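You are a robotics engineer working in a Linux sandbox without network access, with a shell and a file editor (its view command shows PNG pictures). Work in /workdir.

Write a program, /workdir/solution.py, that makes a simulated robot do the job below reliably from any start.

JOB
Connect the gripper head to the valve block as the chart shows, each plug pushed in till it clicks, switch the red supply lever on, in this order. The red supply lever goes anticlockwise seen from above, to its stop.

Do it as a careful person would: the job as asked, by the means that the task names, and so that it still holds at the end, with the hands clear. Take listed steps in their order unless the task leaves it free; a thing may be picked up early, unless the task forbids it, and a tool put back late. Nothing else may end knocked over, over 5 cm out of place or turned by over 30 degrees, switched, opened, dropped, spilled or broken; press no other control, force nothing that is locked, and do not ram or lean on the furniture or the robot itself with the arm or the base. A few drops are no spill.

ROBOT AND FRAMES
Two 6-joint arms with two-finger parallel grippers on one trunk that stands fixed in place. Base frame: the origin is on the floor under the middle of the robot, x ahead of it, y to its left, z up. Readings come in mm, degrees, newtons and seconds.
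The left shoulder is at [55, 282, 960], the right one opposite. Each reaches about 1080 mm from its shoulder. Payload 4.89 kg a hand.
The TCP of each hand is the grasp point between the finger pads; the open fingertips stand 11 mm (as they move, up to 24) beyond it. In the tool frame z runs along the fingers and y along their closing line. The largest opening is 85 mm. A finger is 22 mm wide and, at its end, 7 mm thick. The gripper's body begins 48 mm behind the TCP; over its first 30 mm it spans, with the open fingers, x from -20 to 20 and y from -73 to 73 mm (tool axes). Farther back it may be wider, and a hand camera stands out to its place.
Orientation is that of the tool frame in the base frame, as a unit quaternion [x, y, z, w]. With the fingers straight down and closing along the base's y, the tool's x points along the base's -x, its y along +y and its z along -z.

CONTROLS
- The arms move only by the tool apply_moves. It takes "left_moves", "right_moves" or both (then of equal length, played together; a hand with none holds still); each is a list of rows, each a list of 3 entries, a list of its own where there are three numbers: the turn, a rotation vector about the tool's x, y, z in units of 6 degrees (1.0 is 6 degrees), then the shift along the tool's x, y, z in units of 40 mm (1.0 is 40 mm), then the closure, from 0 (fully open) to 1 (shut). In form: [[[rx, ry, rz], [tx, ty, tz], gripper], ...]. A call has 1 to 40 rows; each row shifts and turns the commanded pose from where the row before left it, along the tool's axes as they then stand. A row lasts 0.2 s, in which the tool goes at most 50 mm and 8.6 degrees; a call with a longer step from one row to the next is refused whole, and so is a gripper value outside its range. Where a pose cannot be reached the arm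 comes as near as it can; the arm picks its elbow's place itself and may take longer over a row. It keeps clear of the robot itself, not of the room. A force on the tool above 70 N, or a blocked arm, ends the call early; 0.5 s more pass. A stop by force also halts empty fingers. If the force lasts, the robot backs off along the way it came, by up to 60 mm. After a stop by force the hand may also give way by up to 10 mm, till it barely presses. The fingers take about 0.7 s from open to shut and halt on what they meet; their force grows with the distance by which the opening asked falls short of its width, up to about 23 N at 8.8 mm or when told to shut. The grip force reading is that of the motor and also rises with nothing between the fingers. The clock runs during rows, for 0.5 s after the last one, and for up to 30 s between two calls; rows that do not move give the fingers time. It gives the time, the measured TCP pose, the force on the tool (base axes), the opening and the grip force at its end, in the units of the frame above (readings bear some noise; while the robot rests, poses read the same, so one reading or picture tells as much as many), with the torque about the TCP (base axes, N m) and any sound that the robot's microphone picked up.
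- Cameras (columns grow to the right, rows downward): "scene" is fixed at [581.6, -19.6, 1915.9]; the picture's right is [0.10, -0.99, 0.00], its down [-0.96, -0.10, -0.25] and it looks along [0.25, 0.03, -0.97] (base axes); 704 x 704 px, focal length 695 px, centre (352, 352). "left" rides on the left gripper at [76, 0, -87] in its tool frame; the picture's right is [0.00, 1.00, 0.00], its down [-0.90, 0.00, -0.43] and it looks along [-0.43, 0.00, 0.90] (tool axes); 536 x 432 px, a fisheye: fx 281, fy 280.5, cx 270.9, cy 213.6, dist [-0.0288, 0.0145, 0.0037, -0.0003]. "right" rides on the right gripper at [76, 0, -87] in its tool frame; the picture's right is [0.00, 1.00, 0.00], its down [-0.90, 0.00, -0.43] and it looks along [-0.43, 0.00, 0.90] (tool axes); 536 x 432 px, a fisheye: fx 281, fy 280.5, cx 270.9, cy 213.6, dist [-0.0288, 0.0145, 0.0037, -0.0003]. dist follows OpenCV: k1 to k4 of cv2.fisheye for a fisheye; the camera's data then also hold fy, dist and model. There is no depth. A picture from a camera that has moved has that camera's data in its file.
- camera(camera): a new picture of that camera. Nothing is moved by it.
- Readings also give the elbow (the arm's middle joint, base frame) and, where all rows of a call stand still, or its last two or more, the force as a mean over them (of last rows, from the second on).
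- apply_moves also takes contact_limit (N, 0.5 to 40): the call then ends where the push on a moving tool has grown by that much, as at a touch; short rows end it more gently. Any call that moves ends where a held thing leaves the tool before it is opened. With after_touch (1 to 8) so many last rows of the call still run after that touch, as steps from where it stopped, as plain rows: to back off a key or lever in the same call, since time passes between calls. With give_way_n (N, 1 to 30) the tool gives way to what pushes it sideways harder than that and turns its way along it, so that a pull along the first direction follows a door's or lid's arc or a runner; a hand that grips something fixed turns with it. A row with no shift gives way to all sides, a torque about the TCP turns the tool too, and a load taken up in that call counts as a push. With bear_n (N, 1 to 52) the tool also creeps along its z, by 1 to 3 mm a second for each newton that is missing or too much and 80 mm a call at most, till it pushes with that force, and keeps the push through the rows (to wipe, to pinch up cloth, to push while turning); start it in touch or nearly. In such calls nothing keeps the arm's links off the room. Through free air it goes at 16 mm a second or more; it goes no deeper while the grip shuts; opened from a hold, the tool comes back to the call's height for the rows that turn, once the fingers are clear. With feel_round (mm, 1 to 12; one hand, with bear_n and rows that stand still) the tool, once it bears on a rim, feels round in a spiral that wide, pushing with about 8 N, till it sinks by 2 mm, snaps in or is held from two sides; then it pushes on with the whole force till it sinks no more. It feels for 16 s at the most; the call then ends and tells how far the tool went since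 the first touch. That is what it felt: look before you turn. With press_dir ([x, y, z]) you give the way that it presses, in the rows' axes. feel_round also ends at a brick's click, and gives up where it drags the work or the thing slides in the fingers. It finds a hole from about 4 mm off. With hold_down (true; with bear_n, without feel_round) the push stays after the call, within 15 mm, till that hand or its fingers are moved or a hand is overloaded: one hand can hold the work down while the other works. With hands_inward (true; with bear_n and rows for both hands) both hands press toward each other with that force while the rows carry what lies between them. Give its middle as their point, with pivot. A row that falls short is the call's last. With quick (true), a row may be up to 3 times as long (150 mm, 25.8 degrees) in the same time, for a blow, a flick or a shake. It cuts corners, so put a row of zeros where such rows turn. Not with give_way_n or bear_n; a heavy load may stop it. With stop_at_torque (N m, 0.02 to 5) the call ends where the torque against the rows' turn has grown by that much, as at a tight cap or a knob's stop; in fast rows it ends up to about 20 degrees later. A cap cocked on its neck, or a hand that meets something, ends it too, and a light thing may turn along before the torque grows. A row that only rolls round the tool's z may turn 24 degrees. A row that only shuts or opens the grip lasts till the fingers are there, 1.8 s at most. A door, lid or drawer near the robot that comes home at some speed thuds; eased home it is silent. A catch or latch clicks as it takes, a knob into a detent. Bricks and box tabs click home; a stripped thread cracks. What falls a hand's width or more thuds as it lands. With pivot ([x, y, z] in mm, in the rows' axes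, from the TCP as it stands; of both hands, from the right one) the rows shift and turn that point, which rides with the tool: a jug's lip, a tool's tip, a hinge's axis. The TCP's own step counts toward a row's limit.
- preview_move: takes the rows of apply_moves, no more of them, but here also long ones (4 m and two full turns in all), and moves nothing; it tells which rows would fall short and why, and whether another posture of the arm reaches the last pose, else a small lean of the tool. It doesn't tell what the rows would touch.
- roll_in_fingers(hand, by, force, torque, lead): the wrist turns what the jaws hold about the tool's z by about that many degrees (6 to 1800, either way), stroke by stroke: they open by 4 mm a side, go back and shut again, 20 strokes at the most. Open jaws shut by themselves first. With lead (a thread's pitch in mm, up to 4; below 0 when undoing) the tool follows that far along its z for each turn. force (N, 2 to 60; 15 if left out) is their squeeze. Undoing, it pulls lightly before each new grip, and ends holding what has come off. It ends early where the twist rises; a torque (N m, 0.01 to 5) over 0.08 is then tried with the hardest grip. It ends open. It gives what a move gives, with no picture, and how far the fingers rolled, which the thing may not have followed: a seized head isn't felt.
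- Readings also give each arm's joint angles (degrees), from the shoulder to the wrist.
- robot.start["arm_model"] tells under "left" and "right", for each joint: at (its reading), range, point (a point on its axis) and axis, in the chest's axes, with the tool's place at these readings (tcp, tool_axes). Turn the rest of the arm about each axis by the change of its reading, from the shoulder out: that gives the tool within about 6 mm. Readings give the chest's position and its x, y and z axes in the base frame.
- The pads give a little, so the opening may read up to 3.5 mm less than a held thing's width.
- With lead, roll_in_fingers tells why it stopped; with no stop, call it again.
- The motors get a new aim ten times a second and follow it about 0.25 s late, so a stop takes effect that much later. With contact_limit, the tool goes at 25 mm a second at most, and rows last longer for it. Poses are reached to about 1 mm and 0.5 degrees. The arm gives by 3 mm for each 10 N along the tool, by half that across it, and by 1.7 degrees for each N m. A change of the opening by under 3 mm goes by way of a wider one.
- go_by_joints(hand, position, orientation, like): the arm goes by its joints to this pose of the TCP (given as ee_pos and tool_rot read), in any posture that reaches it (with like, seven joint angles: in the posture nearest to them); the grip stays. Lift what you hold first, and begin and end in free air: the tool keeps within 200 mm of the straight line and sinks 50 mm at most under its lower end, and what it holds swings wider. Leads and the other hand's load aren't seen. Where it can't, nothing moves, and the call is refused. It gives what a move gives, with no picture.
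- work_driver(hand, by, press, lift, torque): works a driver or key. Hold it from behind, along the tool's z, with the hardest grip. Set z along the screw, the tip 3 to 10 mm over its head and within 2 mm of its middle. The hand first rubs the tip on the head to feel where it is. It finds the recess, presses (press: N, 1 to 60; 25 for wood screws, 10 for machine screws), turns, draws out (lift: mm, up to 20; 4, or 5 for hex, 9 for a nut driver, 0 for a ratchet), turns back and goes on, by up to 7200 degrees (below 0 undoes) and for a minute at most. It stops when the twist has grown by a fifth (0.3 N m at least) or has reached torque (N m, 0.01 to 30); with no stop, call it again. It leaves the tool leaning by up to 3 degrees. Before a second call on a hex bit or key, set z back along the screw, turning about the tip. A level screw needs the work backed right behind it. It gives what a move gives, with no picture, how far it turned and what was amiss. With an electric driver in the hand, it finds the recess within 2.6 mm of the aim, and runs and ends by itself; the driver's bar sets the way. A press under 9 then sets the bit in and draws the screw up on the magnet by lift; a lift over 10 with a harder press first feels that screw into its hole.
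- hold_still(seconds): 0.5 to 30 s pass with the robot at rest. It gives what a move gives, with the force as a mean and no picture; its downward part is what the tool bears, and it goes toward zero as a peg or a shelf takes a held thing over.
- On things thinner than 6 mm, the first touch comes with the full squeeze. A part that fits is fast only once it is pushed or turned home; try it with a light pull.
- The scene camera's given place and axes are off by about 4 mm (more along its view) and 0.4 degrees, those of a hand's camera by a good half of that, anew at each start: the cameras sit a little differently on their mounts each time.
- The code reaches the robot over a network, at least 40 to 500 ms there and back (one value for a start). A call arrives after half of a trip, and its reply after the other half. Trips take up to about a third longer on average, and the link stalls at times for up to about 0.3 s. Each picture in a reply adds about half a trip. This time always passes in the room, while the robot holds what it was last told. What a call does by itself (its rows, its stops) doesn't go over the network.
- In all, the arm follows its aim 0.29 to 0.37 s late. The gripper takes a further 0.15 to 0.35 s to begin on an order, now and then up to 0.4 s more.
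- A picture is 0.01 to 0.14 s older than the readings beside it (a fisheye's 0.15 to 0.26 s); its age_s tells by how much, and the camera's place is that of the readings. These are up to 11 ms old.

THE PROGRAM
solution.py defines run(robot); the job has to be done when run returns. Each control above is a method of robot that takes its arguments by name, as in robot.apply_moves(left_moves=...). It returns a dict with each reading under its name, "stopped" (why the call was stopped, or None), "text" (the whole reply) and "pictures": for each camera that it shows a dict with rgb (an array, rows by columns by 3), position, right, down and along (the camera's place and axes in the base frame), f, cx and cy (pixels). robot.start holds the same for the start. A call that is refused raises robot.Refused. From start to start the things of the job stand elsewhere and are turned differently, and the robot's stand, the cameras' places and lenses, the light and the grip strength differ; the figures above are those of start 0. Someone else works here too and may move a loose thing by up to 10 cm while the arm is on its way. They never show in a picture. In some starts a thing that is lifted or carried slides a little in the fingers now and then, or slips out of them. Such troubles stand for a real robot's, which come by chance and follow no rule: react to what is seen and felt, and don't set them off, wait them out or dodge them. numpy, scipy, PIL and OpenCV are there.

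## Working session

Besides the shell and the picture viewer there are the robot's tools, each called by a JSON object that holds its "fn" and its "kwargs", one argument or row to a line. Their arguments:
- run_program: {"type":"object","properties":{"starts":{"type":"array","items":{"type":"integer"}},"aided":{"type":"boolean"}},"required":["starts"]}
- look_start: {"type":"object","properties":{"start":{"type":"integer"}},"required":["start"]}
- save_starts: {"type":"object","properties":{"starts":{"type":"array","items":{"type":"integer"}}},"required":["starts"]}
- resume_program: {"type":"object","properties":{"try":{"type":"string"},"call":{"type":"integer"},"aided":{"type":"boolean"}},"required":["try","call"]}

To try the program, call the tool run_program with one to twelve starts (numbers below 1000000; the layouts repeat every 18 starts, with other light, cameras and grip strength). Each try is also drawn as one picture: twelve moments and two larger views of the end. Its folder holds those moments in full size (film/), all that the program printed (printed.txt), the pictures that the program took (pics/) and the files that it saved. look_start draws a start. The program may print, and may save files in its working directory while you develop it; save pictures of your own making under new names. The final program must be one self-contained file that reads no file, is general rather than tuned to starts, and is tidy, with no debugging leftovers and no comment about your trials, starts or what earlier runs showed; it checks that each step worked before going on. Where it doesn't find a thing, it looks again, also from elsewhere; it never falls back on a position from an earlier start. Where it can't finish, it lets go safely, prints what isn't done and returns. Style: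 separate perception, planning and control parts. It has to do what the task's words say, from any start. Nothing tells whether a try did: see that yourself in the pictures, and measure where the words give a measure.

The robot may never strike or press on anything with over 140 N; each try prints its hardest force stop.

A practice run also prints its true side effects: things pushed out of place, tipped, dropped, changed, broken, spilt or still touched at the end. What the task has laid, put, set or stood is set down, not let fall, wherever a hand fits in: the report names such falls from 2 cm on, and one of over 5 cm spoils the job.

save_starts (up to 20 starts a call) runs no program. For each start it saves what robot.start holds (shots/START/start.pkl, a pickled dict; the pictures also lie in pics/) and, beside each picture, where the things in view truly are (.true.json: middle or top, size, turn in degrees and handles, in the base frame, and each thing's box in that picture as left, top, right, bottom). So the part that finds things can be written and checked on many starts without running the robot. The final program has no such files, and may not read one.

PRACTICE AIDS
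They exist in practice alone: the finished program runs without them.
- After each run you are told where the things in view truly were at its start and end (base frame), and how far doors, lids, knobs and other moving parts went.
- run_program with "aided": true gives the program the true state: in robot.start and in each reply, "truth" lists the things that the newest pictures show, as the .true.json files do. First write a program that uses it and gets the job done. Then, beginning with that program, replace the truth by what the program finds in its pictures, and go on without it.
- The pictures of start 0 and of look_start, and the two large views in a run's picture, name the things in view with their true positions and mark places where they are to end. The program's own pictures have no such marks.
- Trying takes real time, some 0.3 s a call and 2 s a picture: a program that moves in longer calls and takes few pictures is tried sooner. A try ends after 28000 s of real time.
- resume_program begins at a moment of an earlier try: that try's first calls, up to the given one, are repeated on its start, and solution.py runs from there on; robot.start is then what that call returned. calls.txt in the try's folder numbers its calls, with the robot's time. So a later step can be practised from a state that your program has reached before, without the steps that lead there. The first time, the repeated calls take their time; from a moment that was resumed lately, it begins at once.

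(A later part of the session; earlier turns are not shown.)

View /workdir/tmp/z.png

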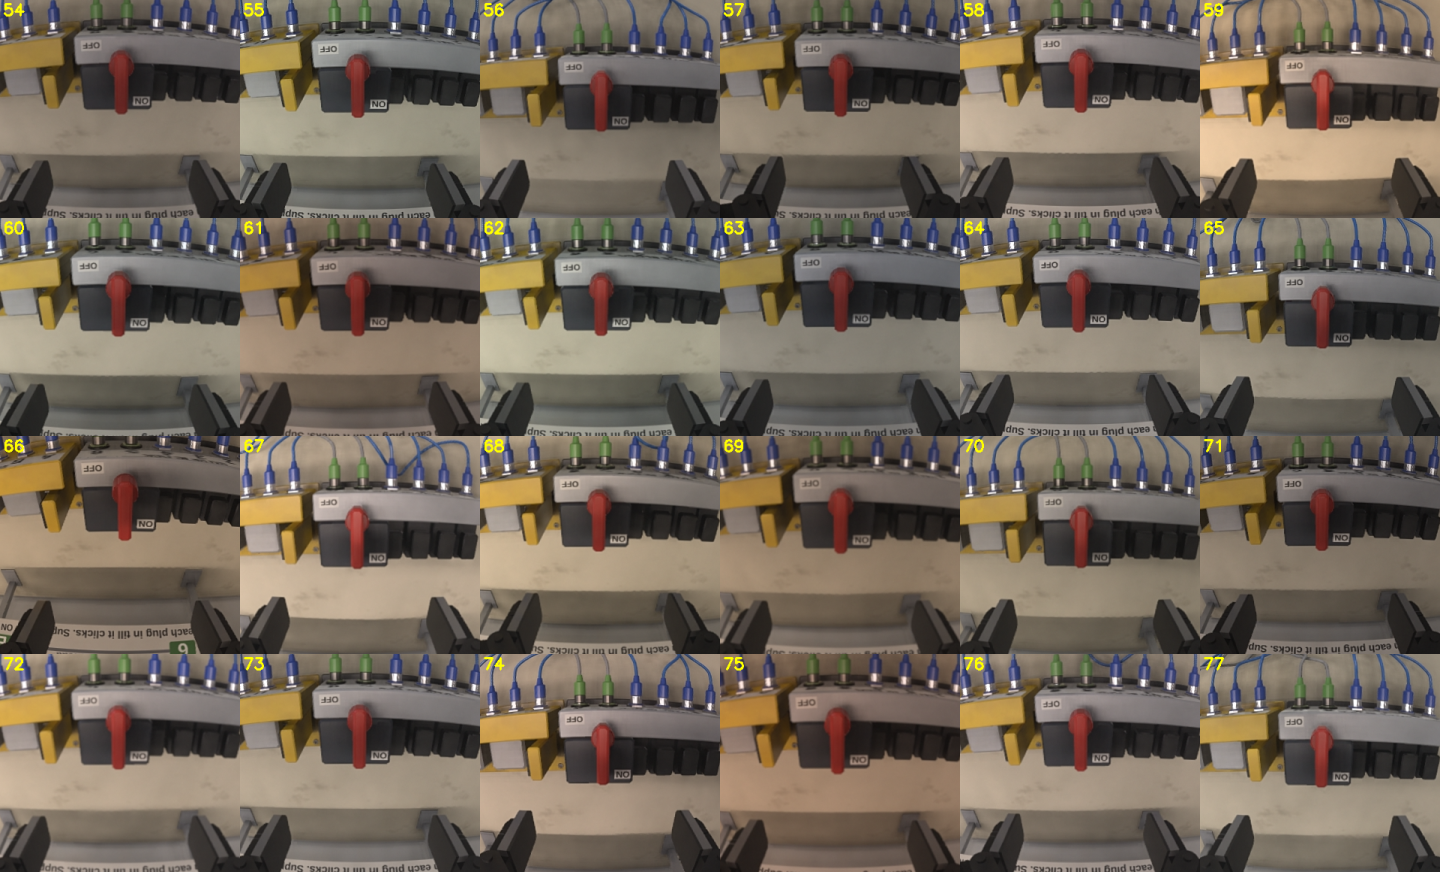

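{"fn": "run_program", "kwargs": {
  "starts": [1806,3607,5408,7209,9010,10811,12612,14413,16214,18015,19816,21617]
}}

```text
start 1806: the program ran to its end; ended at 780 s after 331 calls; force stops 0; side effects: none; picture: runs/028_start1806/film.png
truly, at the start (base frame, mm): blue air line middle [652.0, 404.0, 731.0]; air coupling middle [804.0, 381.0, 737.0], turned -104.0 degrees; air coupling middle [728.0, 368.0, 737.0], turned -104.0 degrees; blue air line middle [750.0, 299.0, 733.0]; air coupling middle [899.0, 338.0, 737.0], turned -80.0 degrees; air coupling middle [836.0, 295.0, 737.0], turned -80.0 degrees; blue air line middle [836.0, 212.0, 733.0]; air coupling middle [971.0, 269.0, 737.0], turned -58.0 degrees; air coupling middle [928.0, 206.0, 737.0], turned -58.0 degrees; blue air line middle [808.0, -290.0, 734.0]; air coupling middle [892.0, -265.0, 737.0], turned -87.0 degrees; air coupling middle [959.0, -292.0, 737.0], turned -81.0 degrees; grey sensor lead middle [874.0, -337.0, 734.0]; sensor plug middle [964.0, -357.0, 737.0], turned -113.0 degrees; sensor plug middle [1003.0, -407.0, 737.0], turned -106.0 degrees; grey sensor lead middle [791.0, -471.0, 733.0]
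truly, at the end (base frame, mm): blue air line middle [709.0, -6.0, 756.0]; air coupling middle [802.0, -123.0, 775.0], turned -90.0 degrees; air coupling middle [802.0, 63.0, 775.0], turned -90.0 degrees; blue air line middle [720.0, -16.0, 751.0]; air coupling middle [802.0, -157.0, 775.0], turned -90.0 degrees; air coupling middle [802.0, 131.0, 775.0], turned 90.0 degrees; blue air line middle [693.0, 37.0, 755.0]; air coupling middle [802.0, -55.0, 775.0], turned -90.0 degrees; air coupling middle [802.0, 97.0, 775.0], turned 90.0 degrees; blue air line middle [723.0, 47.0, 762.0]; air coupling middle [802.0, 165.0, 775.0], turned 91.0 degrees; air coupling middle [802.0, -89.0, 775.0], turned -90.0 degrees; grey sensor lead middle [707.0, -91.0, 754.0]; sensor plug middle [802.0, 29.0, 774.0], turned 93.0 degrees; sensor plug middle [802.0, -225.0, 774.0], turned -91.0 degrees; grey sensor lead middle [708.0, -119.0, 759.0]
780.3 0   780 Done: all leads are connected and the supply is on.

start 3607: the program ran to its end; ended at 1170 s after 466 calls; force stops 0; side effects: none; picture: runs/028_start3607/film.png
truly, at the start (base frame, mm): blue air line middle [741.0, 369.0, 733.0]; air coupling middle [894.0, 388.0, 737.0], turned -88.0 degrees; air coupling middle [825.0, 353.0, 737.0], turned -88.0 degrees; blue air line middle [895.0, 396.0, 733.0]; air coupling middle [1040.0, 344.0, 737.0], turned -115.0 degrees; air coupling middle [963.0, 345.0, 737.0], turned -113.0 degrees; blue air line middle [717.0, 272.0, 733.0]; air coupling middle [866.0, 310.0, 737.0], turned -80.0 degrees; air coupling middle [803.0, 268.0, 737.0], turned -80.0 degrees; blue air line middle [948.0, -189.0, 735.0]; air coupling middle [1017.0, -125.0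, 737.0], turned -119.0 degrees; air coupling middle [1063.0, -186.0, 737.0], turned -119.0 degrees; grey sensor lead middle [858.0, -330.0, 733.0]; sensor plug middle [940.0, -308.0, 737.0], turned -85.0 degrees; sensor plug middle [1012.0, -333.0, 737.0], turned -88.0 degrees; grey sensor lead middle [847.0, -375.0, 733.0]
truly, at the end (base frame, mm): blue air line middle [765.0, 87.0, 758.0]; air coupling middle [852.0, -39.0, 775.0], turned -90.0 degrees; air coupling middle [852.0, 215.0, 775.0], turned 90.0 degrees; blue air line middle [761.0, 41.0, 751.0]; air coupling middle [852.0, -73.0, 775.0], turned -91.0 degrees; air coupling middle [852.0, 113.0, 775.0], turned -90.0 degrees; blue air line middle [779.0, 40.0, 754.0]; air coupling middle [852.0, -107.0, 775.0], turned -91.0 degrees; air coupling middle [852.0, 181.0, 775.0], turned -90.0 degrees; blue air line middle [772.0, 82.0, 752.0]; air coupling middle [852.0, 147.0, 775.0], turned 90.0 degrees; air coupling middle [852.0, -5.0, 775.0], turned -90.0 degrees; grey sensor lead middle [785.0, -40.0, 747.0]; sensor plug middle [852.0, -141.0, 774.0], turned -90.0 degrees; sensor plug middle [852.0, 45.0, 774.0], turned -90.0 degrees; grey sensor lead middle [778.0, -34.0, 757.0]
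1170.3 1  1170 Done: all leads are connected and the supply is on.

start 5408: the program ran to its end; ended at 725 s after 344 calls; force stops 0; side effects: none; picture: runs/028_start5408/film.png
truly, at the start (base frame, mm): blue air line middle [809.0, 375.0, 733.0]; air coupling middle [963.0, 378.0, 737.0], turned -94.0 degrees; air coupling middle [891.0, 351.0, 737.0], turned -94.0 degrees; blue air line middle [848.0, 329.0, 733.0]; air coupling middle [1001.0, 307.0, 737.0], turned -109.0 degrees; air coupling middle [925.0, 300.0, 737.0], turned -109.0 degrees; blue air line middle [637.0, 150.0, 732.0]; air coupling middle [782.0, 202.0, 737.0], turned -75.0 degrees; air coupling middle [722.0, 154.0, 737.0], turned -75.0 degrees; blue air line middle [698.0, -330.0, 733.0]; air coupling middle [761.0, -274.0, 737.0], turned -61.0 degrees; air coupling middle [838.0, -266.0, 737.0], turned -61.0 degrees; grey sensor lead middle [767.0, -405.0, 733.0]; sensor plug middle [843.0, -366.0, 737.0], turned -75.0 degrees; sensor plug middle [918.0, -377.0, 737.0], turned -75.0 degrees; grey sensor lead middle [703.0, -464.0, 733.0]
truly, at the end (base frame, mm): blue air line middle [708.0, 42.0, 762.0]; air coupling middle [801.0, -55.0, 775.0], turned -90.0 degrees; air coupling middle [802.0, 97.0, 775.0], turned -90.0 degrees; blue air line middle [728.0, -22.0, 766.0]; air coupling middle [802.0, 131.0, 775.0], turned -89.0 degrees; air coupling middle [802.0, -157.0, 775.0], turned -90.0 degrees; blue air line middle [714.0, -49.0, 761.0]; air coupling middle [802.0, 63.0, 775.0], turned -90.0 degrees; air coupling middle [802.0, -123.0, 775.0], turned 90.0 degrees; blue air line middle [732.0, 28.0, 758.0]; air coupling middle [802.0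, -89.0, 775.0], turned -90.0 degrees; air coupling middle [802.0, 165.0, 775.0], turned -90.0 degrees; grey sensor lead middle [707.0, -87.0, 750.0]; sensor plug middle [802.0, 29.0, 775.0], turned -90.0 degrees; sensor plug middle [802.0, -225.0, 774.0], turned -90.0 degrees; grey sensor lead middle [711.0, -117.0, 756.0]
725.2 1   725 Done: all leads are connected and the supply is on.

start 7209: the program ran to its end; ended at 59 s after 40 calls; force stops 5, the hardest at 96 N; side effects: none; picture: runs/028_start7209/film.png
truly, at the start (base frame, mm): blue air line middle [854.0, 407.0, 732.0]; air coupling middle [1006.0, 387.0, 737.0], turned -102.0 degrees; air coupling middle [931.0, 372.0, 737.0], turned -102.0 degrees; blue air line middle [756.0, 338.0, 733.0]; air coupling middle [908.0, 316.0, 737.0], turned -103.0 degrees; air coupling middle [833.0, 301.0, 737.0], turned -103.0 degrees; blue air line middle [697.0, 234.0, 733.0]; air coupling middle [850.0, 228.0, 737.0], turned -97.0 degrees; air coupling middle [777.0, 205.0, 737.0], turned -97.0 degrees; blue air line middle [888.0, -324.0, 733.0]; air coupling middle [953.0, -269.0, 737.0], turned -62.0 degrees; air coupling middle [1029.0, -264.0, 737.0], turned -62.0 degrees; grey sensor lead middle [860.0, -444.0, 734.0]; sensor plug middle [929.0, -395.0, 737.0], turned -67.0 degrees; sensor plug middle [1006.0, -397.0, 737.0], turned -67.0 degrees; grey sensor lead middle [712.0, -466.0, 733.0]
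truly, at the end (base frame, mm): blue air line middle [854.0, 407.0, 732.0]; air coupling middle [1006.0, 387.0, 737.0], turned -102.0 degrees; air coupling middle [931.0, 372.0, 737.0], turned -102.0 degrees; blue air line middle [756.0, 338.0, 733.0]; air coupling middle [908.0, 316.0, 737.0], turned -103.0 degrees; air coupling middle [833.0, 301.0, 737.0], turned -103.0 degrees; blue air line middle [697.0, 234.0, 733.0]; air coupling middle [850.0, 228.0, 737.0], turned -97.0 degrees; air coupling middle [777.0, 205.0, 737.0], turned -97.0 degrees; blue air line middle [888.0, -324.0, 733.0]; air coupling middle [953.0, -269.0, 737.0], turned -62.0 degrees; air coupling middle [1029.0, -264.0, 737.0], turned -62.0 degrees; grey sensor lead middle [860.0, -444.0, 734.0]; sensor plug middle [929.0, -395.0, 737.0], turned -67.0 degrees; sensor plug middle [1006.0, -397.0, 737.0], turned -67.0 degrees; grey sensor lead middle [712.0, -466.0, 733.0]
58.7 16    59 Not done: the supply is not switched on.

start 9010: the program ran to its end; ended at 817 s after 341 calls; force stops 0; side effects: none; picture: runs/028_start9010/film.png
truly, at the start (base frame, mm): blue air line middle [931.0, 504.0, 732.0]; air coupling middle [1082.0, 475.0, 737.0], turned -106.0 degrees; air coupling middle [1006.0, 465.0, 737.0], turned -106.0 degrees; blue air line middle [761.0, 445.0, 733.0]; air coupling middle [910.0, 407.0, 737.0], turned -109.0 degrees; air coupling middle [834.0, 400.0, 737.0], turned -109.0 degrees; blue air line middle [711.0, 393.0, 733.0]; air coupling middle [860.0, 355.0, 737.0], turned -109.0 degrees; air coupling middle [784.0, 348.0, 737.0], turned -109.0 degrees; blue air line middle [689.0, -147.0, 733.0]; air coupling middle [774.0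, -143.0, 737.0], turned -100.0 degrees; air coupling middle [838.0, -185.0, 737.0], turned -100.0 degrees; grey sensor lead middle [933.0, -164.0, 736.0]; sensor plug middle [1014.0, -170.0, 737.0], turned -117.0 degrees; sensor plug middle [1063.0, -229.0, 737.0], turned -117.0 degrees; grey sensor lead middle [870.0, -238.0, 733.0]
truly, at the end (base frame, mm): blue air line middle [757.0, 93.0, 761.0]; air coupling middle [852.0, 197.0, 775.0], turned -90.0 degrees; air coupling middle [852.0, 45.0, 775.0], turned 90.0 degrees; blue air line middle [758.0, 126.0, 749.0]; air coupling middle [852.0, 265.0, 775.0], turned -90.0 degrees; air coupling middle [852.0, 11.0, 775.0], turned -90.0 degrees; blue air line middle [766.0, 92.0, 756.0]; air coupling middle [852.0, -57.0, 775.0], turned -90.0 degrees; air coupling middle [852.0, 231.0, 775.0], turned -90.0 degrees; blue air line middle [786.0, 69.0, 751.0]; air coupling middle [852.0, -23.0, 775.0], turned -91.0 degrees; air coupling middle [851.0, 163.0, 775.0], turned -90.0 degrees; grey sensor lead middle [769.0, 10.0, 757.0]; sensor plug middle [852.0, -125.0, 774.0], turned 95.0 degrees; sensor plug middle [852.0, 129.0, 775.0], turned -90.0 degrees; grey sensor lead middle [745.0, 16.0, 749.0]
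817.1 0   817 Done: all leads are connected and the supply is on.

start 10811: the program ran to its end; ended at 773 s after 348 calls; force stops 0; side effects: none; picture: runs/028_start10811/film.png
truly, at the start (base frame, mm): blue air line middle [382.0, 157.0, 733.0]; air coupling middle [512.0, 241.0, 737.0], turned -62.0 degrees; air coupling middle [465.0, 180.0, 737.0], turned -62.0 degrees; blue air line middle [560.0, 150.0, 733.0]; air coupling middle [696.0, 223.0, 737.0], turned -66.0 degrees; air coupling middle [644.0, 166.0, 737.0], turned -66.0 degrees; blue air line middle [548.0, -131.0, 733.0]; air coupling middle [594.0, 16.0, 737.0], turned -22.0 degrees; air coupling middle [597.0, -61.0, 737.0], turned -22.0 degrees; blue air line middle [956.0, -190.0, 735.0]; air coupling middle [990.0, -107.0, 737.0], turned -48.0 degrees; air coupling middle [1063.0, -83.0, 737.0], turned -48.0 degrees; grey sensor lead middle [950.0, -356.0, 733.0]; sensor plug middle [999.0, -286.0, 737.0], turned -48.0 degrees; sensor plug middle [1072.0, -262.0, 737.0], turned -48.0 degrees; grey sensor lead middle [946.0, -426.0, 733.0]
truly, at the end (base frame, mm): blue air line middle [607.0, -105.0, 759.0]; air coupling middle [771.0, -132.0, 775.0], turned -45.0 degrees; air coupling middle [592.0, 47.0, 775.0], turned 135.0 degrees; blue air line middle [677.0, -133.0, 760.0]; air coupling middle [616.0, 23.0, 775.0], turned -44.0 degrees; air coupling middle [819.0, -180.0, 775.0], turned -45.0 degrees; blue air line middle [651.0, -141.0, 749.0]; air coupling middle [795.0, -156.0, 775.0], turned -45.0 degrees; air coupling middle [663.0, -26.0, 775.0], turned -45.0 degrees; blue air line middle [653.0, -140.0, 762.0]; air coupling middle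 [747.0, -108.0, 775.0], turned 136.0 degrees; air coupling middle [639.0, -2.0, 775.0], turned -45.0 degrees; grey sensor lead middle [703.0, -199.0, 750.0]; sensor plug middle [688.0, -49.0, 775.0], turned -45.0 degrees; sensor plug middle [868.0, -229.0, 775.0], turned -44.0 degrees; grey sensor lead middle [721.0, -192.0, 750.0]
772.5 0   772 Done: all leads are connected and the supply is on.

start 12612: the program ran to its end; ended at 795 s after 323 calls; force stops 0; side effects: none; picture: runs/028_start12612/film.png
truly, at the start (base frame, mm): blue air line middle [782.0, 425.0, 726.0]; air coupling middle [924.0, 367.0, 737.0], turned -119.0 degrees; air coupling middle [847.0, 373.0, 737.0], turned -119.0 degrees; blue air line middle [926.0, 233.0, 737.0]; air coupling middle [1067.0, 237.0, 737.0], turned -75.0 degrees; air coupling middle [1007.0, 189.0, 737.0], turned -75.0 degrees; blue air line middle [791.0, 215.0, 733.0]; air coupling middle [937.0, 263.0, 737.0], turned -76.0 degrees; air coupling middle [877.0, 217.0, 737.0], turned -76.0 degrees; blue air line middle [808.0, -296.0, 733.0]; air coupling middle [892.0, -281.0, 737.0], turned -93.0 degrees; air coupling middle [960.0, -315.0, 737.0], turned -93.0 degrees; grey sensor lead middle [899.0, -314.0, 733.0]; sensor plug middle [985.0, -277.0, 737.0], turned -110.0 degrees; sensor plug middle [1040.0, -330.0, 737.0], turned -110.0 degrees; grey sensor lead middle [778.0, -458.0, 733.0]
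truly, at the end (base frame, mm): blue air line middle [759.0, -4.0, 759.0]; air coupling middle [852.0, 97.0, 775.0], turned -91.0 degrees; air coupling middle [852.0, -55.0, 775.0], turned 90.0 degrees; blue air line middle [774.0, -13.0, 760.0]; air coupling middle [850.0, 131.0, 775.0], turned -89.0 degrees; air coupling middle [852.0, -157.0, 775.0], turned -90.0 degrees; blue air line middle [770.0, 27.0, 766.0]; air coupling middle [852.0, 165.0, 775.0], turned -89.0 degrees; air coupling middle [852.0, -89.0, 775.0], turned -90.0 degrees; blue air line middle [764.0, -11.0, 756.0]; air coupling middle [852.0, 63.0, 775.0], turned 91.0 degrees; air coupling middle [852.0, -123.0, 775.0], turned -90.0 degrees; grey sensor lead middle [758.0, -106.0, 750.0]; sensor plug middle [852.0, 29.0, 774.0], turned -90.0 degrees; sensor plug middle [852.0, -225.0, 775.0], turned -90.0 degrees; grey sensor lead middle [767.0, -111.0, 754.0]
794.8 0   795 Done: all leads are connected and the supply is on.

start 14413: the program ran to its end; ended at 892 s after 344 calls; force stops 0; side effects: none; picture: runs/028_start14413/film.png
truly, at the start (base frame, mm): blue air line middle [740.0, 452.0, 733.0]; air coupling middle [893.0, 440.0, 737.0], turned -99.0 degrees; air coupling middle [819.0, 420.0, 737.0], turned -99.0 degrees; blue air line middle [862.0, 381.0, 737.0]; air coupling middle [1005.0, 396.0, 737.0], turned 110.0 degrees; air coupling middle [942.0, 342.0, 737.0], turned 62.0 degrees; blue air line middle [854.0, 334.0, 733.0]; air coupling middle [1000.0, 285.0, 737.0], turned -115.0 degrees; air coupling middle [923.0, 285.0, 737.0], turned -110.0 degrees; blue air line middle [856.0, -218.0, 735.0]; air coupling middle [946.0, -200.0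, 737.0], turned -116.0 degrees; air coupling middle [995.0, -259.0, 737.0], turned -116.0 degrees; grey sensor lead middle [709.0, -313.0, 733.0]; sensor plug middle [791.0, -291.0, 737.0], turned -88.0 degrees; sensor plug middle [862.0, -319.0, 737.0], turned -88.0 degrees; grey sensor lead middle [756.0, -408.0, 733.0]
truly, at the end (base frame, mm): blue air line middle [706.0, 46.0, 760.0]; air coupling middle [802.0, 147.0, 775.0], turned -90.0 degrees; air coupling middle [802.0, -5.0, 776.0], turned 91.0 degrees; blue air line middle [736.0, 46.0, 749.0]; air coupling middle [802.0, 181.0, 775.0], turned 90.0 degrees; air coupling middle [802.0, -107.0, 775.0], turned 89.0 degrees; blue air line middle [709.0, 2.0, 756.0]; air coupling middle [802.0, 113.0, 775.0], turned -90.0 degrees; air coupling middle [802.0, -73.0, 774.0], turned 86.0 degrees; blue air line middle [727.0, 73.0, 761.0]; air coupling middle [802.0, 215.0, 775.0], turned -90.0 degrees; air coupling middle [802.0, -39.0, 775.0], turned -90.0 degrees; grey sensor lead middle [710.0, -55.0, 749.0]; sensor plug middle [802.0, -175.0, 774.0], turned 90.0 degrees; sensor plug middle [802.0, 79.0, 774.0], turned -90.0 degrees; grey sensor lead middle [730.0, -50.0, 760.0]
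891.9 0   892 Done: all leads are connected and the supply is on.

start 16214: the program ran to its end; ended at 772 s after 320 calls; force stops 0; side effects: none; picture: runs/028_start16214/film.png
truly, at the start (base frame, mm): blue air line middle [798.0, 495.0, 733.0]; air coupling middle [947.0, 456.0, 737.0], turned -109.0 degrees; air coupling middle [871.0, 450.0, 737.0], turned -109.0 degrees; blue air line middle [904.0, 340.0, 733.0]; air coupling middle [1045.0, 352.0, 737.0], turned -69.0 degrees; air coupling middle [991.0, 313.0, 737.0], turned -66.0 degrees; blue air line middle [755.0, 358.0, 733.0]; air coupling middle [906.0, 333.0, 737.0], turned -104.0 degrees; air coupling middle [831.0, 320.0, 737.0], turned -104.0 degrees; blue air line middle [886.0, -209.0, 733.0]; air coupling middle [957.0, -175.0, 737.0], turned -59.0 degrees; air coupling middle [1033.0, -166.0, 737.0], turned -59.0 degrees; grey sensor lead middle [772.0, -273.0, 733.0]; sensor plug middle [849.0, -239.0, 737.0], turned -79.0 degrees; sensor plug middle [924.0, -255.0, 737.0], turned -79.0 degrees; grey sensor lead middle [873.0, -353.0, 733.0]
truly, at the end (base frame, mm): blue air line middle [772.0, 91.0, 762.0]; air coupling middle [852.0, -57.0, 775.0], turned -90.0 degrees; air coupling middle [852.0, 231.0, 775.0], turned 90.0 degrees; blue air line middle [785.0, 81.0, 752.0]; air coupling middle [852.0, 163.0, 775.0], turned -90.0 degrees; air coupling middle [852.0, -23.0, 775.0], turned -90.0 degrees; blue air line middle [763.0, 121.0, 756.0]; air coupling middle [852.0, 11.0, 775.0], turned -90.0 degrees; air coupling middle [852.0, 265.0, 775.0], turned -90.0 degrees; blue air line middle [758.0, 143.0, 761.0]; air coupling middle [852.0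, 197.0, 775.0], turned 90.0 degrees; air coupling middle [852.0, 45.0, 775.0], turned -90.0 degrees; grey sensor lead middle [774.0, 20.0, 747.0]; sensor plug middle [852.0, -91.0, 774.0], turned -90.0 degrees; sensor plug middle [852.0, 95.0, 774.0], turned -90.0 degrees; grey sensor lead middle [760.0, -6.0, 760.0]
772.4 0   772 Done: all leads are connected and the supply is on.

start 18015: the program ran to its end; ended at 242 s after 130 calls; force stops 16, the hardest at 74 N; side effects: none; picture: runs/028_start18015/film.png
truly, at the start (base frame, mm): blue air line middle [716.0, 415.0, 729.0]; air coupling middle [865.0, 377.0, 737.0], turned -111.0 degrees; air coupling middle [788.0, 372.0, 737.0], turned -111.0 degrees; blue air line middle [857.0, 230.0, 735.0]; air coupling middle [1004.0, 241.0, 737.0], turned -80.0 degrees; air coupling middle [940.0, 198.0, 737.0], turned -80.0 degrees; blue air line middle [688.0, 290.0, 733.0]; air coupling middle [822.0, 214.0, 737.0], turned -124.0 degrees; air coupling middle [746.0, 227.0, 737.0], turned -124.0 degrees; blue air line middle [870.0, -261.0, 735.0]; air coupling middle [949.0, -219.0, 737.0], turned -91.0 degrees; air coupling middle [1018.0, -251.0, 737.0], turned -91.0 degrees; grey sensor lead middle [869.0, -418.0, 736.0]; sensor plug middle [933.0, -358.0, 737.0], turned -76.0 degrees; sensor plug middle [1008.0, -372.0, 737.0], turned -76.0 degrees; grey sensor lead middle [797.0, -405.0, 733.0]
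truly, at the end (base frame, mm): blue air line middle [716.0, 415.0, 729.0]; air coupling middle [865.0, 377.0, 737.0], turned -111.0 degrees; air coupling middle [788.0, 372.0, 737.0], turned -111.0 degrees; blue air line middle [857.0, 230.0, 735.0]; air coupling middle [1004.0, 241.0, 737.0], turned -80.0 degrees; air coupling middle [940.0, 198.0, 737.0], turned -80.0 degrees; blue air line middle [688.0, 290.0, 733.0]; air coupling middle [822.0, 214.0, 737.0], turned -124.0 degrees; air coupling middle [746.0, 227.0, 737.0], turned -124.0 degrees; blue air line middle [870.0, -261.0, 735.0]; air coupling middle [949.0, -219.0, 737.0], turned -91.0 degrees; air coupling middle [1018.0, -251.0, 737.0], turned -91.0 degrees; grey sensor lead middle [869.0, -418.0, 736.0]; sensor plug middle [933.0, -358.0, 737.0], turned -76.0 degrees; sensor plug middle [1008.0, -372.0, 737.0], turned -76.0 degrees; grey sensor lead middle [797.0, -405.0, 733.0]
241.5 16   242 Not done: the supply is not switched on.

start 19816: the program ran to its end; ended at 832 s after 364 calls; force stops 0; side effects: none; picture: runs/028_start19816/film.png
truly, at the start (base frame, mm): blue air line middle [340.0, 144.0, 732.0]; air coupling middle [469.0, 228.0, 737.0], turned -62.0 degrees; air coupling middle [422.0, 167.0, 737.0], turned -62.0 degrees; blue air line middle [376.0, 71.0, 733.0]; air coupling middle [509.0, 149.0, 737.0], turned -64.0 degrees; air coupling middle [459.0, 91.0, 737.0], turned -64.0 degrees; blue air line middle [673.0, 88.0, 787.0]; air coupling middle [717.0, 189.0, 737.0], turned -14.0 degrees; air coupling middle [731.0, 114.0, 737.0], turned -14.0 degrees; blue air line middle [967.0, -345.0, 733.0]; air coupling middle [991.0, -271.0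, 737.0], turned -9.0 degrees; air coupling middle [1032.0, -207.0, 737.0], turned -9.0 degrees; grey sensor lead middle [962.0, -252.0, 733.0]; sensor plug middle [979.0, -169.0, 737.0], turned -24.0 degrees; sensor plug middle [1037.0, -118.0, 737.0], turned -24.0 degrees; grey sensor lead middle [955.0, -500.0, 733.0]
truly, at the end (base frame, mm): blue air line middle [678.0, -168.0, 758.0]; air coupling middle [664.0, -25.0, 775.0], turned -45.0 degrees; air coupling middle [795.0, -156.0, 775.0], turned 135.0 degrees; blue air line middle [653.0, -138.0, 757.0]; air coupling middle [616.0, 23.0, 775.0], turned -45.0 degrees; air coupling middle [819.0, -180.0, 775.0], turned 134.0 degrees; blue air line middle [610.0, -92.0, 761.0]; air coupling middle [747.0, -108.0, 775.0], turned -45.0 degrees; air coupling middle [640.0, -1.0, 775.0], turned -45.0 degrees; blue air line middle [617.0, -92.0, 765.0]; air coupling middle [592.0, 47.0, 775.0], turned 135.0 degrees; air coupling middle [771.0, -132.0, 775.0], turned -45.0 degrees; grey sensor lead middle [699.0, -188.0, 765.0]; sensor plug middle [712.0, -73.0, 774.0], turned -47.0 degrees; sensor plug middle [843.0, -205.0, 775.0], turned -45.0 degrees; grey sensor lead middle [719.0, -205.0, 758.0]
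831.7 1   832 Done: all leads are connected and the supply is on.

start 21617: the program ran to its end; ended at 959 s after 377 calls; force stops 0; side effects: none; picture: runs/028_start21617/film.png
truly, at the start (base frame, mm): blue air line middle [938.0, 134.0, 733.0]; air coupling middle [1087.0, 154.0, 737.0], turned -79.0 degrees; air coupling middle [1024.0, 110.0, 737.0], turned -79.0 degrees; blue air line middle [711.0, 192.0, 733.0]; air coupling middle [862.0, 222.0, 737.0], turned -83.0 degrees; air coupling middle [796.0, 183.0, 737.0], turned -83.0 degrees; blue air line middle [736.0, 8.0, 733.0]; air coupling middle [857.0, 103.0, 737.0], turned -57.0 degrees; air coupling middle [816.0, 39.0, 737.0], turned -57.0 degrees; blue air line middle [700.0, -367.0, 733.0]; air coupling middle [761.0, -308.0, 737.0], turned -59.0 degrees; air coupling middle [837.0, -299.0, 737.0], turned -59.0 degrees; grey sensor lead middle [925.0, -354.0, 735.0]; sensor plug middle [1005.0, -303.0, 737.0], turned -119.0 degrees; sensor plug middle [1051.0, -364.0, 737.0], turned -119.0 degrees; grey sensor lead middle [770.0, -523.0, 733.0]
truly, at the end (base frame, mm): blue air line middle [775.0, -73.0, 765.0]; air coupling middle [852.0, 65.0, 775.0], turned -90.0 degrees; air coupling middle [852.0, -189.0, 775.0], turned -90.0 degrees; blue air line middle [766.0, -109.0, 755.0]; air coupling middle [852.0, -257.0, 775.0], turned -90.0 degrees; air coupling middle [852.0, 31.0, 775.0], turned -90.0 degrees; blue air line middle [745.0, -103.0, 749.0]; air coupling middle [852.0, -3.0, 775.0], turned -90.0 degrees; air coupling middle [852.0, -155.0, 775.0], turned -90.0 degrees; blue air line middle [769.0, -147.0, 752.0]; air coupling middle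 [852.0, -223.0, 775.0], turned -90.0 degrees; air coupling middle [852.0, -37.0, 775.0], turned -90.0 degrees; grey sensor lead middle [789.0, -219.0, 771.0]; sensor plug middle [851.0, -105.0, 774.0], turned -91.0 degrees; sensor plug middle [852.0, -291.0, 774.0], turned -90.0 degrees; grey sensor lead middle [756.0, -207.0, 764.0]
958.8 0   959 Done: all leads are connected and the supply is on.
```

```bash
cd /workdir && for s in 7209 18015; do echo == $s; cut -c1-230 runs/028_start$s/log.txt | head -22; done; grep -h "ports\|pressed" runs/028_start12612/log.txt;  tmp/sum.sh 028_start3607 028_start5408 028_start198 028_start216 028_start144 028_start126| grep -E '^==|\*|NOSNAP' | grep -v "pinched\|ended early: \[" | cut -c1-200
```

```text
== 7209
    8    STOP stopped in row 6 (left hand): the force on the tool passed its limit at 75 N (the readings are from after the 
    8 Trouble: the left arm's move ended early: stopped in row 6 (left hand): the force on the tool passed its limit at 75 N (the readings are from after the stop); the commanded pose is now the measured one
   13    STOP stopped in row 6 (left hand): the force on the tool passed its limit at 96 N (the readings are from after the 
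   13 Trouble: the left arm's move ended early: stopped in row 6 (left hand): the force on the tool passed its limit at 96 N (the readings are from after the stop); the commanded pose is now the measured one
   16    STOP stopped in row 6 (left hand): the force on the tool passed its limit at 95 N (the readings are from after the 
   16 Trouble: the left arm's move ended early: stopped in row 6 (left hand): the force on the tool passed its limit at 95 N (the readings are from after the stop); the commanded pose is now the measured one
   21    ended early: [836.2  69.7 833.7] [820.   42.6 822.6]
   21 Trouble: the left arm's move ended early: out of reach
   23    ended early: [873.8 222.3 832.8] [878.1 243.1 842.6]
   23 Trouble: the left arm's move ended early: out of reach
   26    ended early: [826.4  52.9 836.2] [820.   42.6 822.6]
   26 Trouble: the left arm's move ended early: out of reach
   28    ended early: [873.6 229.9 832.4] [878.1 243.1 842.6]
   28 Trouble: the left arm's move ended early: out of reach
   31    ended early: [825.4  58.5 835.1] [820.   42.6 822.6]
   31 Trouble: the left arm's move ended early: out of reach
   33    ended early: [874.  229.2 831.7] [878.1 243.1 842.6]
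   33 Trouble: the left arm's move ended early: out of reach
   36    ended early: [828.   55.4 835.8] [820.   42.6 822.6]
   36 Trouble: the left arm's move ended early: out of reach
   38    ended early: [876.2 228.8 832. ] [878.1 243.1 842.6]
   38 Trouble: the left arm's move ended early: out of reach
== 18015
    9 bench Bench(origin=array([846.2, -28. , 599.3]), yaw=np.float64(-0.13680322144188284))
   14    STOP stopped in row 6 (left hand): the force on the tool passed its limit at 70 N (the readings are from after the 
   14 Trouble: the left arm's move ended early: stopped in row 6 (left hand): the force on the tool passed its limit at 70 N (the readings are from after the stop); the commanded pose is now the measured one
   23 bench Bench(origin=array([846.2, -28. , 599.3]), yaw=np.float64(-0.13680322144188284))
   28    STOP stopped in row 6 (left hand): the force on the tool passed its limit at 74 N (the readings are from after the 
   28 Trouble: the left arm's move ended early: stopped in row 6 (left hand): the force on the tool passed its limit at 74 N (the readings are from after the stop); the commanded pose is now the measured one
   38 bench Bench(origin=array([846.2, -28. , 599.3]), yaw=np.float64(-0.13680322144188284))
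   42    STOP stopped in row 6 (left hand): the force on the tool passed its limit at 72 N (the readings are from after the 
   42 Trouble: the left arm's move ended early: stopped in row 6 (left hand): the force on the tool passed its limit at 72 N (the readings are from after the stop); the commanded pose is now the measured one
   52 bench Bench(origin=array([846.2, -28. , 599.3]), yaw=np.float64(-0.13680322144188284))
   57    STOP stopped in row 6 (left hand): the force on the tool passed its limit at 72 N (the readings are from after the 
   57 Trouble: the left arm's move ended early: stopped in row 6 (left hand): the force on the tool passed its limit at 72 N (the readings are from after the stop); the commanded pose is now the measured one
   67 bench Bench(origin=array([846.2, -28. , 599.3]), yaw=np.float64(-0.13680322144188284))
   72    STOP stopped in row 6 (left hand): the force on the tool passed its limit at 70 N (the readings are from after the 
   72 Trouble: the left arm's move ended early: stopped in row 6 (left hand): the force on the tool passed its limit at 70 N (the readings are from after the stop); the commanded pose is now the measured one
   82 bench Bench(origin=array([846.2, -28. , 599.3]), yaw=np.float64(-0.13680322144188284))
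   86    STOP stopped in row 6 (left hand): the force on the tool passed its limit at 74 N (the readings are from after the 
   86 Trouble: the left arm's move ended early: stopped in row 6 (left hand): the force on the tool passed its limit at 74 N (the readings are from after the stop); the commanded pose is now the measured one
   96 bench Bench(origin=array([846.2, -28. , 599.3]), yaw=np.float64(-0.13680322144188284))
  101    STOP stopped in row 6 (left hand): the force on the tool passed its limit at 70 N (the readings are from after the 
  101 Trouble: the left arm's move ended early: stopped in row 6 (left hand): the force on the tool passed its limit at 70 N (the readings are from after the stop); the commanded pose is now the measured one
  111 bench Bench(origin=array([846.2, -28. , 599.3]), yaw=np.float64(-0.13680322144188284))
  740    ports 1 0.2 -0.9 -1 0.04; 2 -1.0 -0.3 1 0.03; 3 0.2 -0.3 0 0.04; 4 0.1 -0.4 0 0.03; 5 0.3 -0.5 -0 0.03; 6 0.5 -0.5 -2 0.02;
  749    ports A 0.9 1.3 2 0.03; B 0.4 0.2 0 0.04; C 0.7 0.3 -0 0.03; D 0.7 -0.0 -0 0.03; E 0.7 0.2 -1 0.03; F 1.1 0.1 -1 0.03;
  758    ports 1 0.8 -0.6 -1 0.03; 2 -0.3 -0.1 1 0.03; 3 0.5 -0.1 0 0.03; 4 0.6 -0.2 0 0.03; 5 1.0 -0.4 -1 0.02; 6 1.1 -0.4 -2 0.02;
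  760    ports 1 0.7 -0.6 -1 0.03; 2 -0.6 -0.1 1 0.03; 3 0.4 -0.1 0 0.03; 4 0.8 -0.1 0 0.03; 5 0.8 -0.2 -0 0.02; 6 1.1 -0.3 -2 0.02;
  769    ports A 0.6 1.0 2 0.03; B 0.3 -0.1 0 0.03; C 0.3 0.0 -0 0.03; D 0.4 -0.2 -0 0.04; E 0.5 -0.1 -2 0.02; F 0.8 -0.1 -1 0.03;
== 028_start12612
== 028_start14413
== 028_start19816
  * 722 Trouble: the plug has slid too far in the fingers
== 028_start21617
  * 718 DRAG right [ -8.9 -252.2 7. ] yaw 122 tilt 20 cost 1.6 to [-141. -372. 19.]
== 028_start3607
  * 810 DRAG right [ 80.2 -269.4 7. ] yaw 47 tilt 20 cost 2.1 to [-108.8 -372. 19. ]
  * 821 Trouble: the fingers missed the cable
  * 884 DRAG right [ 25.5 -275.6 7. ] yaw 134 tilt 10 cost 1.1 to [-141. -372. 19.]
== 028_start5408
  * 266 STOP stopped in row 12 (right hand): the held thing left the tool; the commanded pose is now the measured one
  * 266 Trouble: the right arm's move ended early: stopped in row 12 (right hand): the held thing left the tool; the commanded pose is now the measured on
```

View /workdir/runs/028_start7209/film.png

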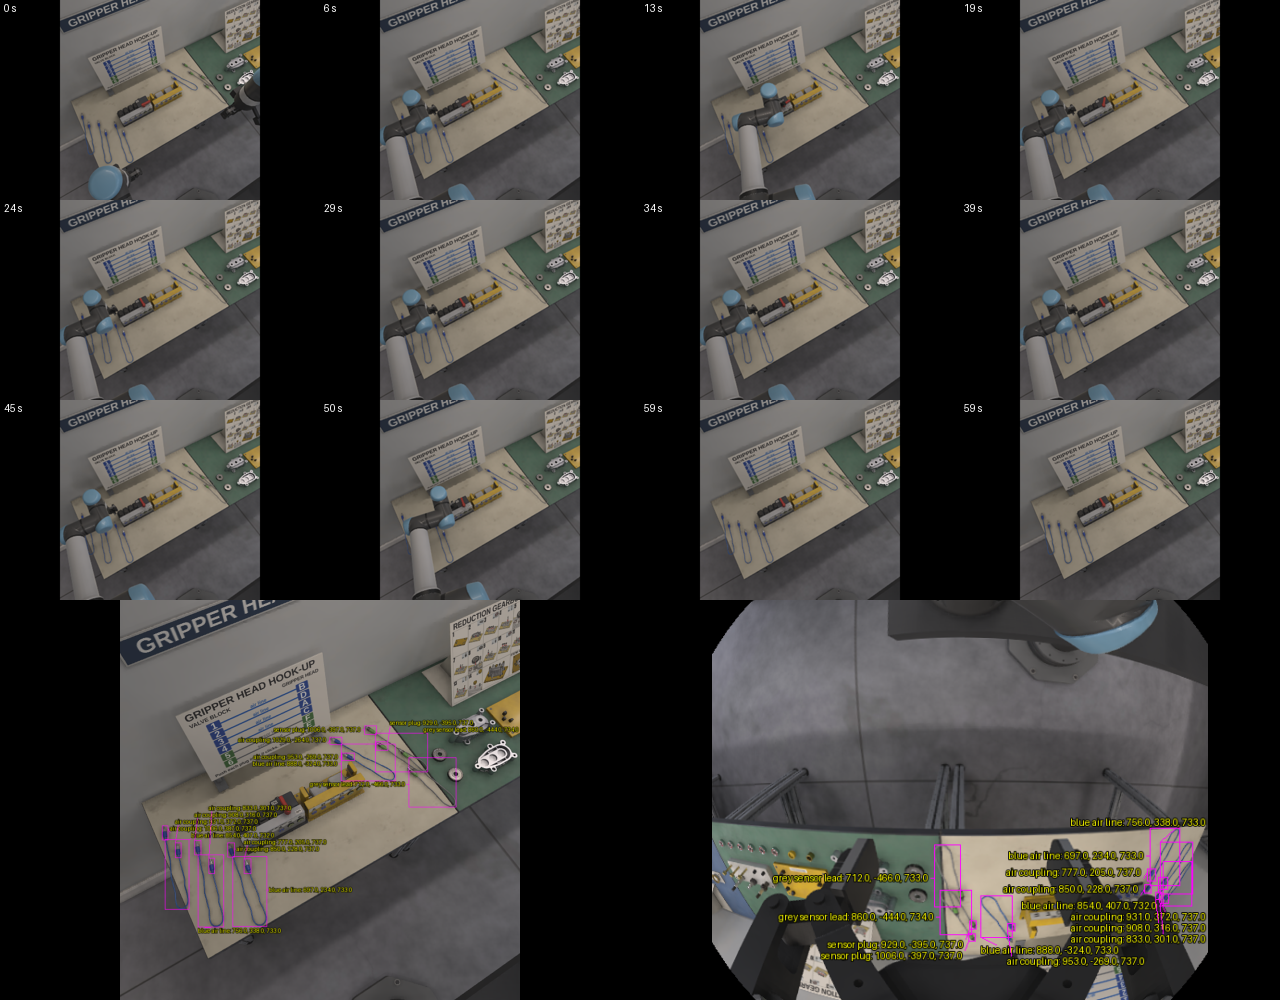

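View /workdir/runs/028_start18015/film.png

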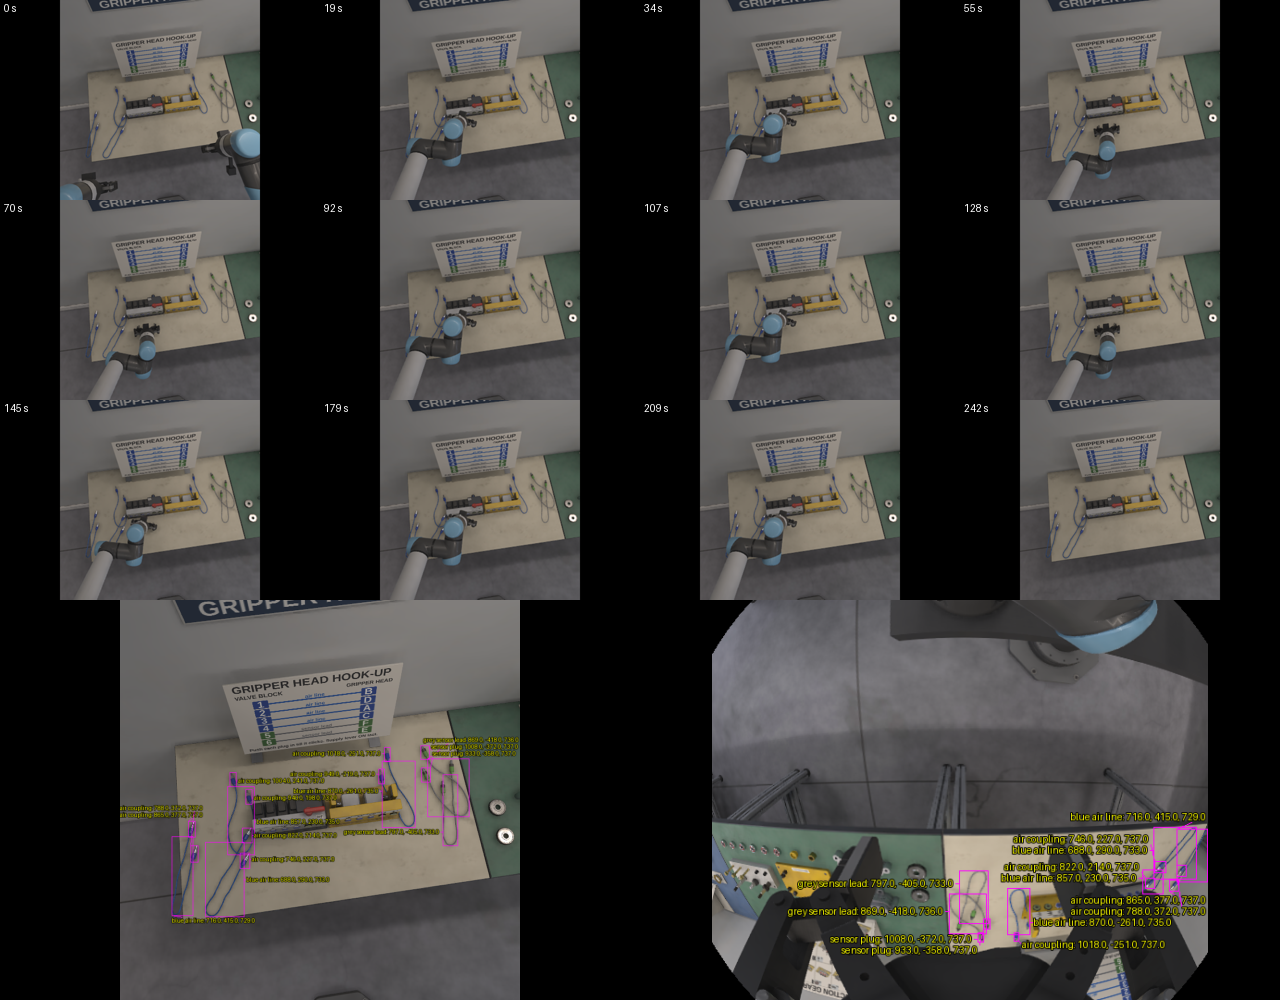

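{"fn": "save_starts", "kwargs": {
  "starts": [7209,18015,100001,100002,100003,100004,100005,100006,100007,100008,100009,100010,100011,100012,100013,100014,100015,100016,100017,100018]
}}

```text
shots/7209: start.pkl, pics/000_scene.true.json, pics/000_right.true.json, pics/000_left.true.json
shots/18015: start.pkl, pics/000_scene.true.json, pics/000_right.true.json, pics/000_left.true.json
shots/100001: start.pkl, pics/000_scene.true.json, pics/000_right.true.json, pics/000_left.true.json
shots/100002: start.pkl, pics/000_scene.true.json, pics/000_right.true.json, pics/000_left.true.json
shots/100003: start.pkl, pics/000_scene.true.json, pics/000_right.true.json, pics/000_left.true.json
shots/100004: start.pkl, pics/000_scene.true.json, pics/000_right.true.json, pics/000_left.true.json
shots/100005: start.pkl, pics/000_scene.true.json, pics/000_right.true.json, pics/000_left.true.json
shots/100006: start.pkl, pics/000_scene.true.json, pics/000_right.true.json, pics/000_left.true.json
shots/100007: start.pkl, pics/000_scene.true.json, pics/000_right.true.json, pics/000_left.true.json
shots/100008: start.pkl, pics/000_scene.true.json, pics/000_right.true.json, pics/000_left.true.json
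shots/100009: start.pkl, pics/000_scene.true.json, pics/000_right.true.json, pics/000_left.true.json
shots/100010: start.pkl, pics/000_scene.true.json, pics/000_right.true.json, pics/000_left.true.json
shots/100011: start.pkl, pics/000_scene.true.json, pics/000_right.true.json, pics/000_left.true.json
shots/100012: start.pkl, pics/000_scene.true.json, pics/000_right.true.json, pics/000_left.true.json
shots/100013: start.pkl, pics/000_scene.true.json, pics/000_right.true.json, pics/000_left.true.json
shots/100014: start.pkl, pics/000_scene.true.json, pics/000_right.true.json, pics/000_left.true.json
shots/100015: start.pkl, pics/000_scene.true.json, pics/000_right.true.json, pics/000_left.true.json
shots/100016: start.pkl, pics/000_scene.true.json, pics/000_right.true.json, pics/000_left.true.json
shots/100017: start.pkl, pics/000_scene.true.json, pics/000_right.true.json, pics/000_left.true.json
shots/100018: start.pkl, pics/000_scene.true.json, pics/000_right.true.json, pics/000_left.true.json
```

```bash
cd /workdir && ls shots | tr '\n' ' '; echo; ls shots/7209 shots/7209/pics; python3 - <<'P'
import cv2,numpy as np,glob
rows=[]
for s in (7209,18015):
    ims=[cv2.imread(glob.glob(f'/workdir/shots/{s}/pics/*{c}.png')[0]) for c in ('scene','left','right')]
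    ims[0]=cv2.resize(ims[0],(432,432),interpolation=cv2.INTER_AREA); rows.append(np.hstack(ims))
cv2.imwrite('/workdir/tmp/z.png',np.vstack(rows))
P
```

```text
0 1 10 100001 100002 100003 100004 100005 100006 100007 100008 100009 100010 100011 100012 100013 100014 100015 100016 100017 100018 11 12 13 14 15 16 17 18015 2 3 4 5 6 7 7209 8 9 
shots/7209:
pics
start.pkl

shots/7209/pics:
000_left.json
000_left.png
000_left.true.json
000_right.json
000_right.png
000_right.true.json
000_scene.json
000_scene.png
000_scene.true.json
```

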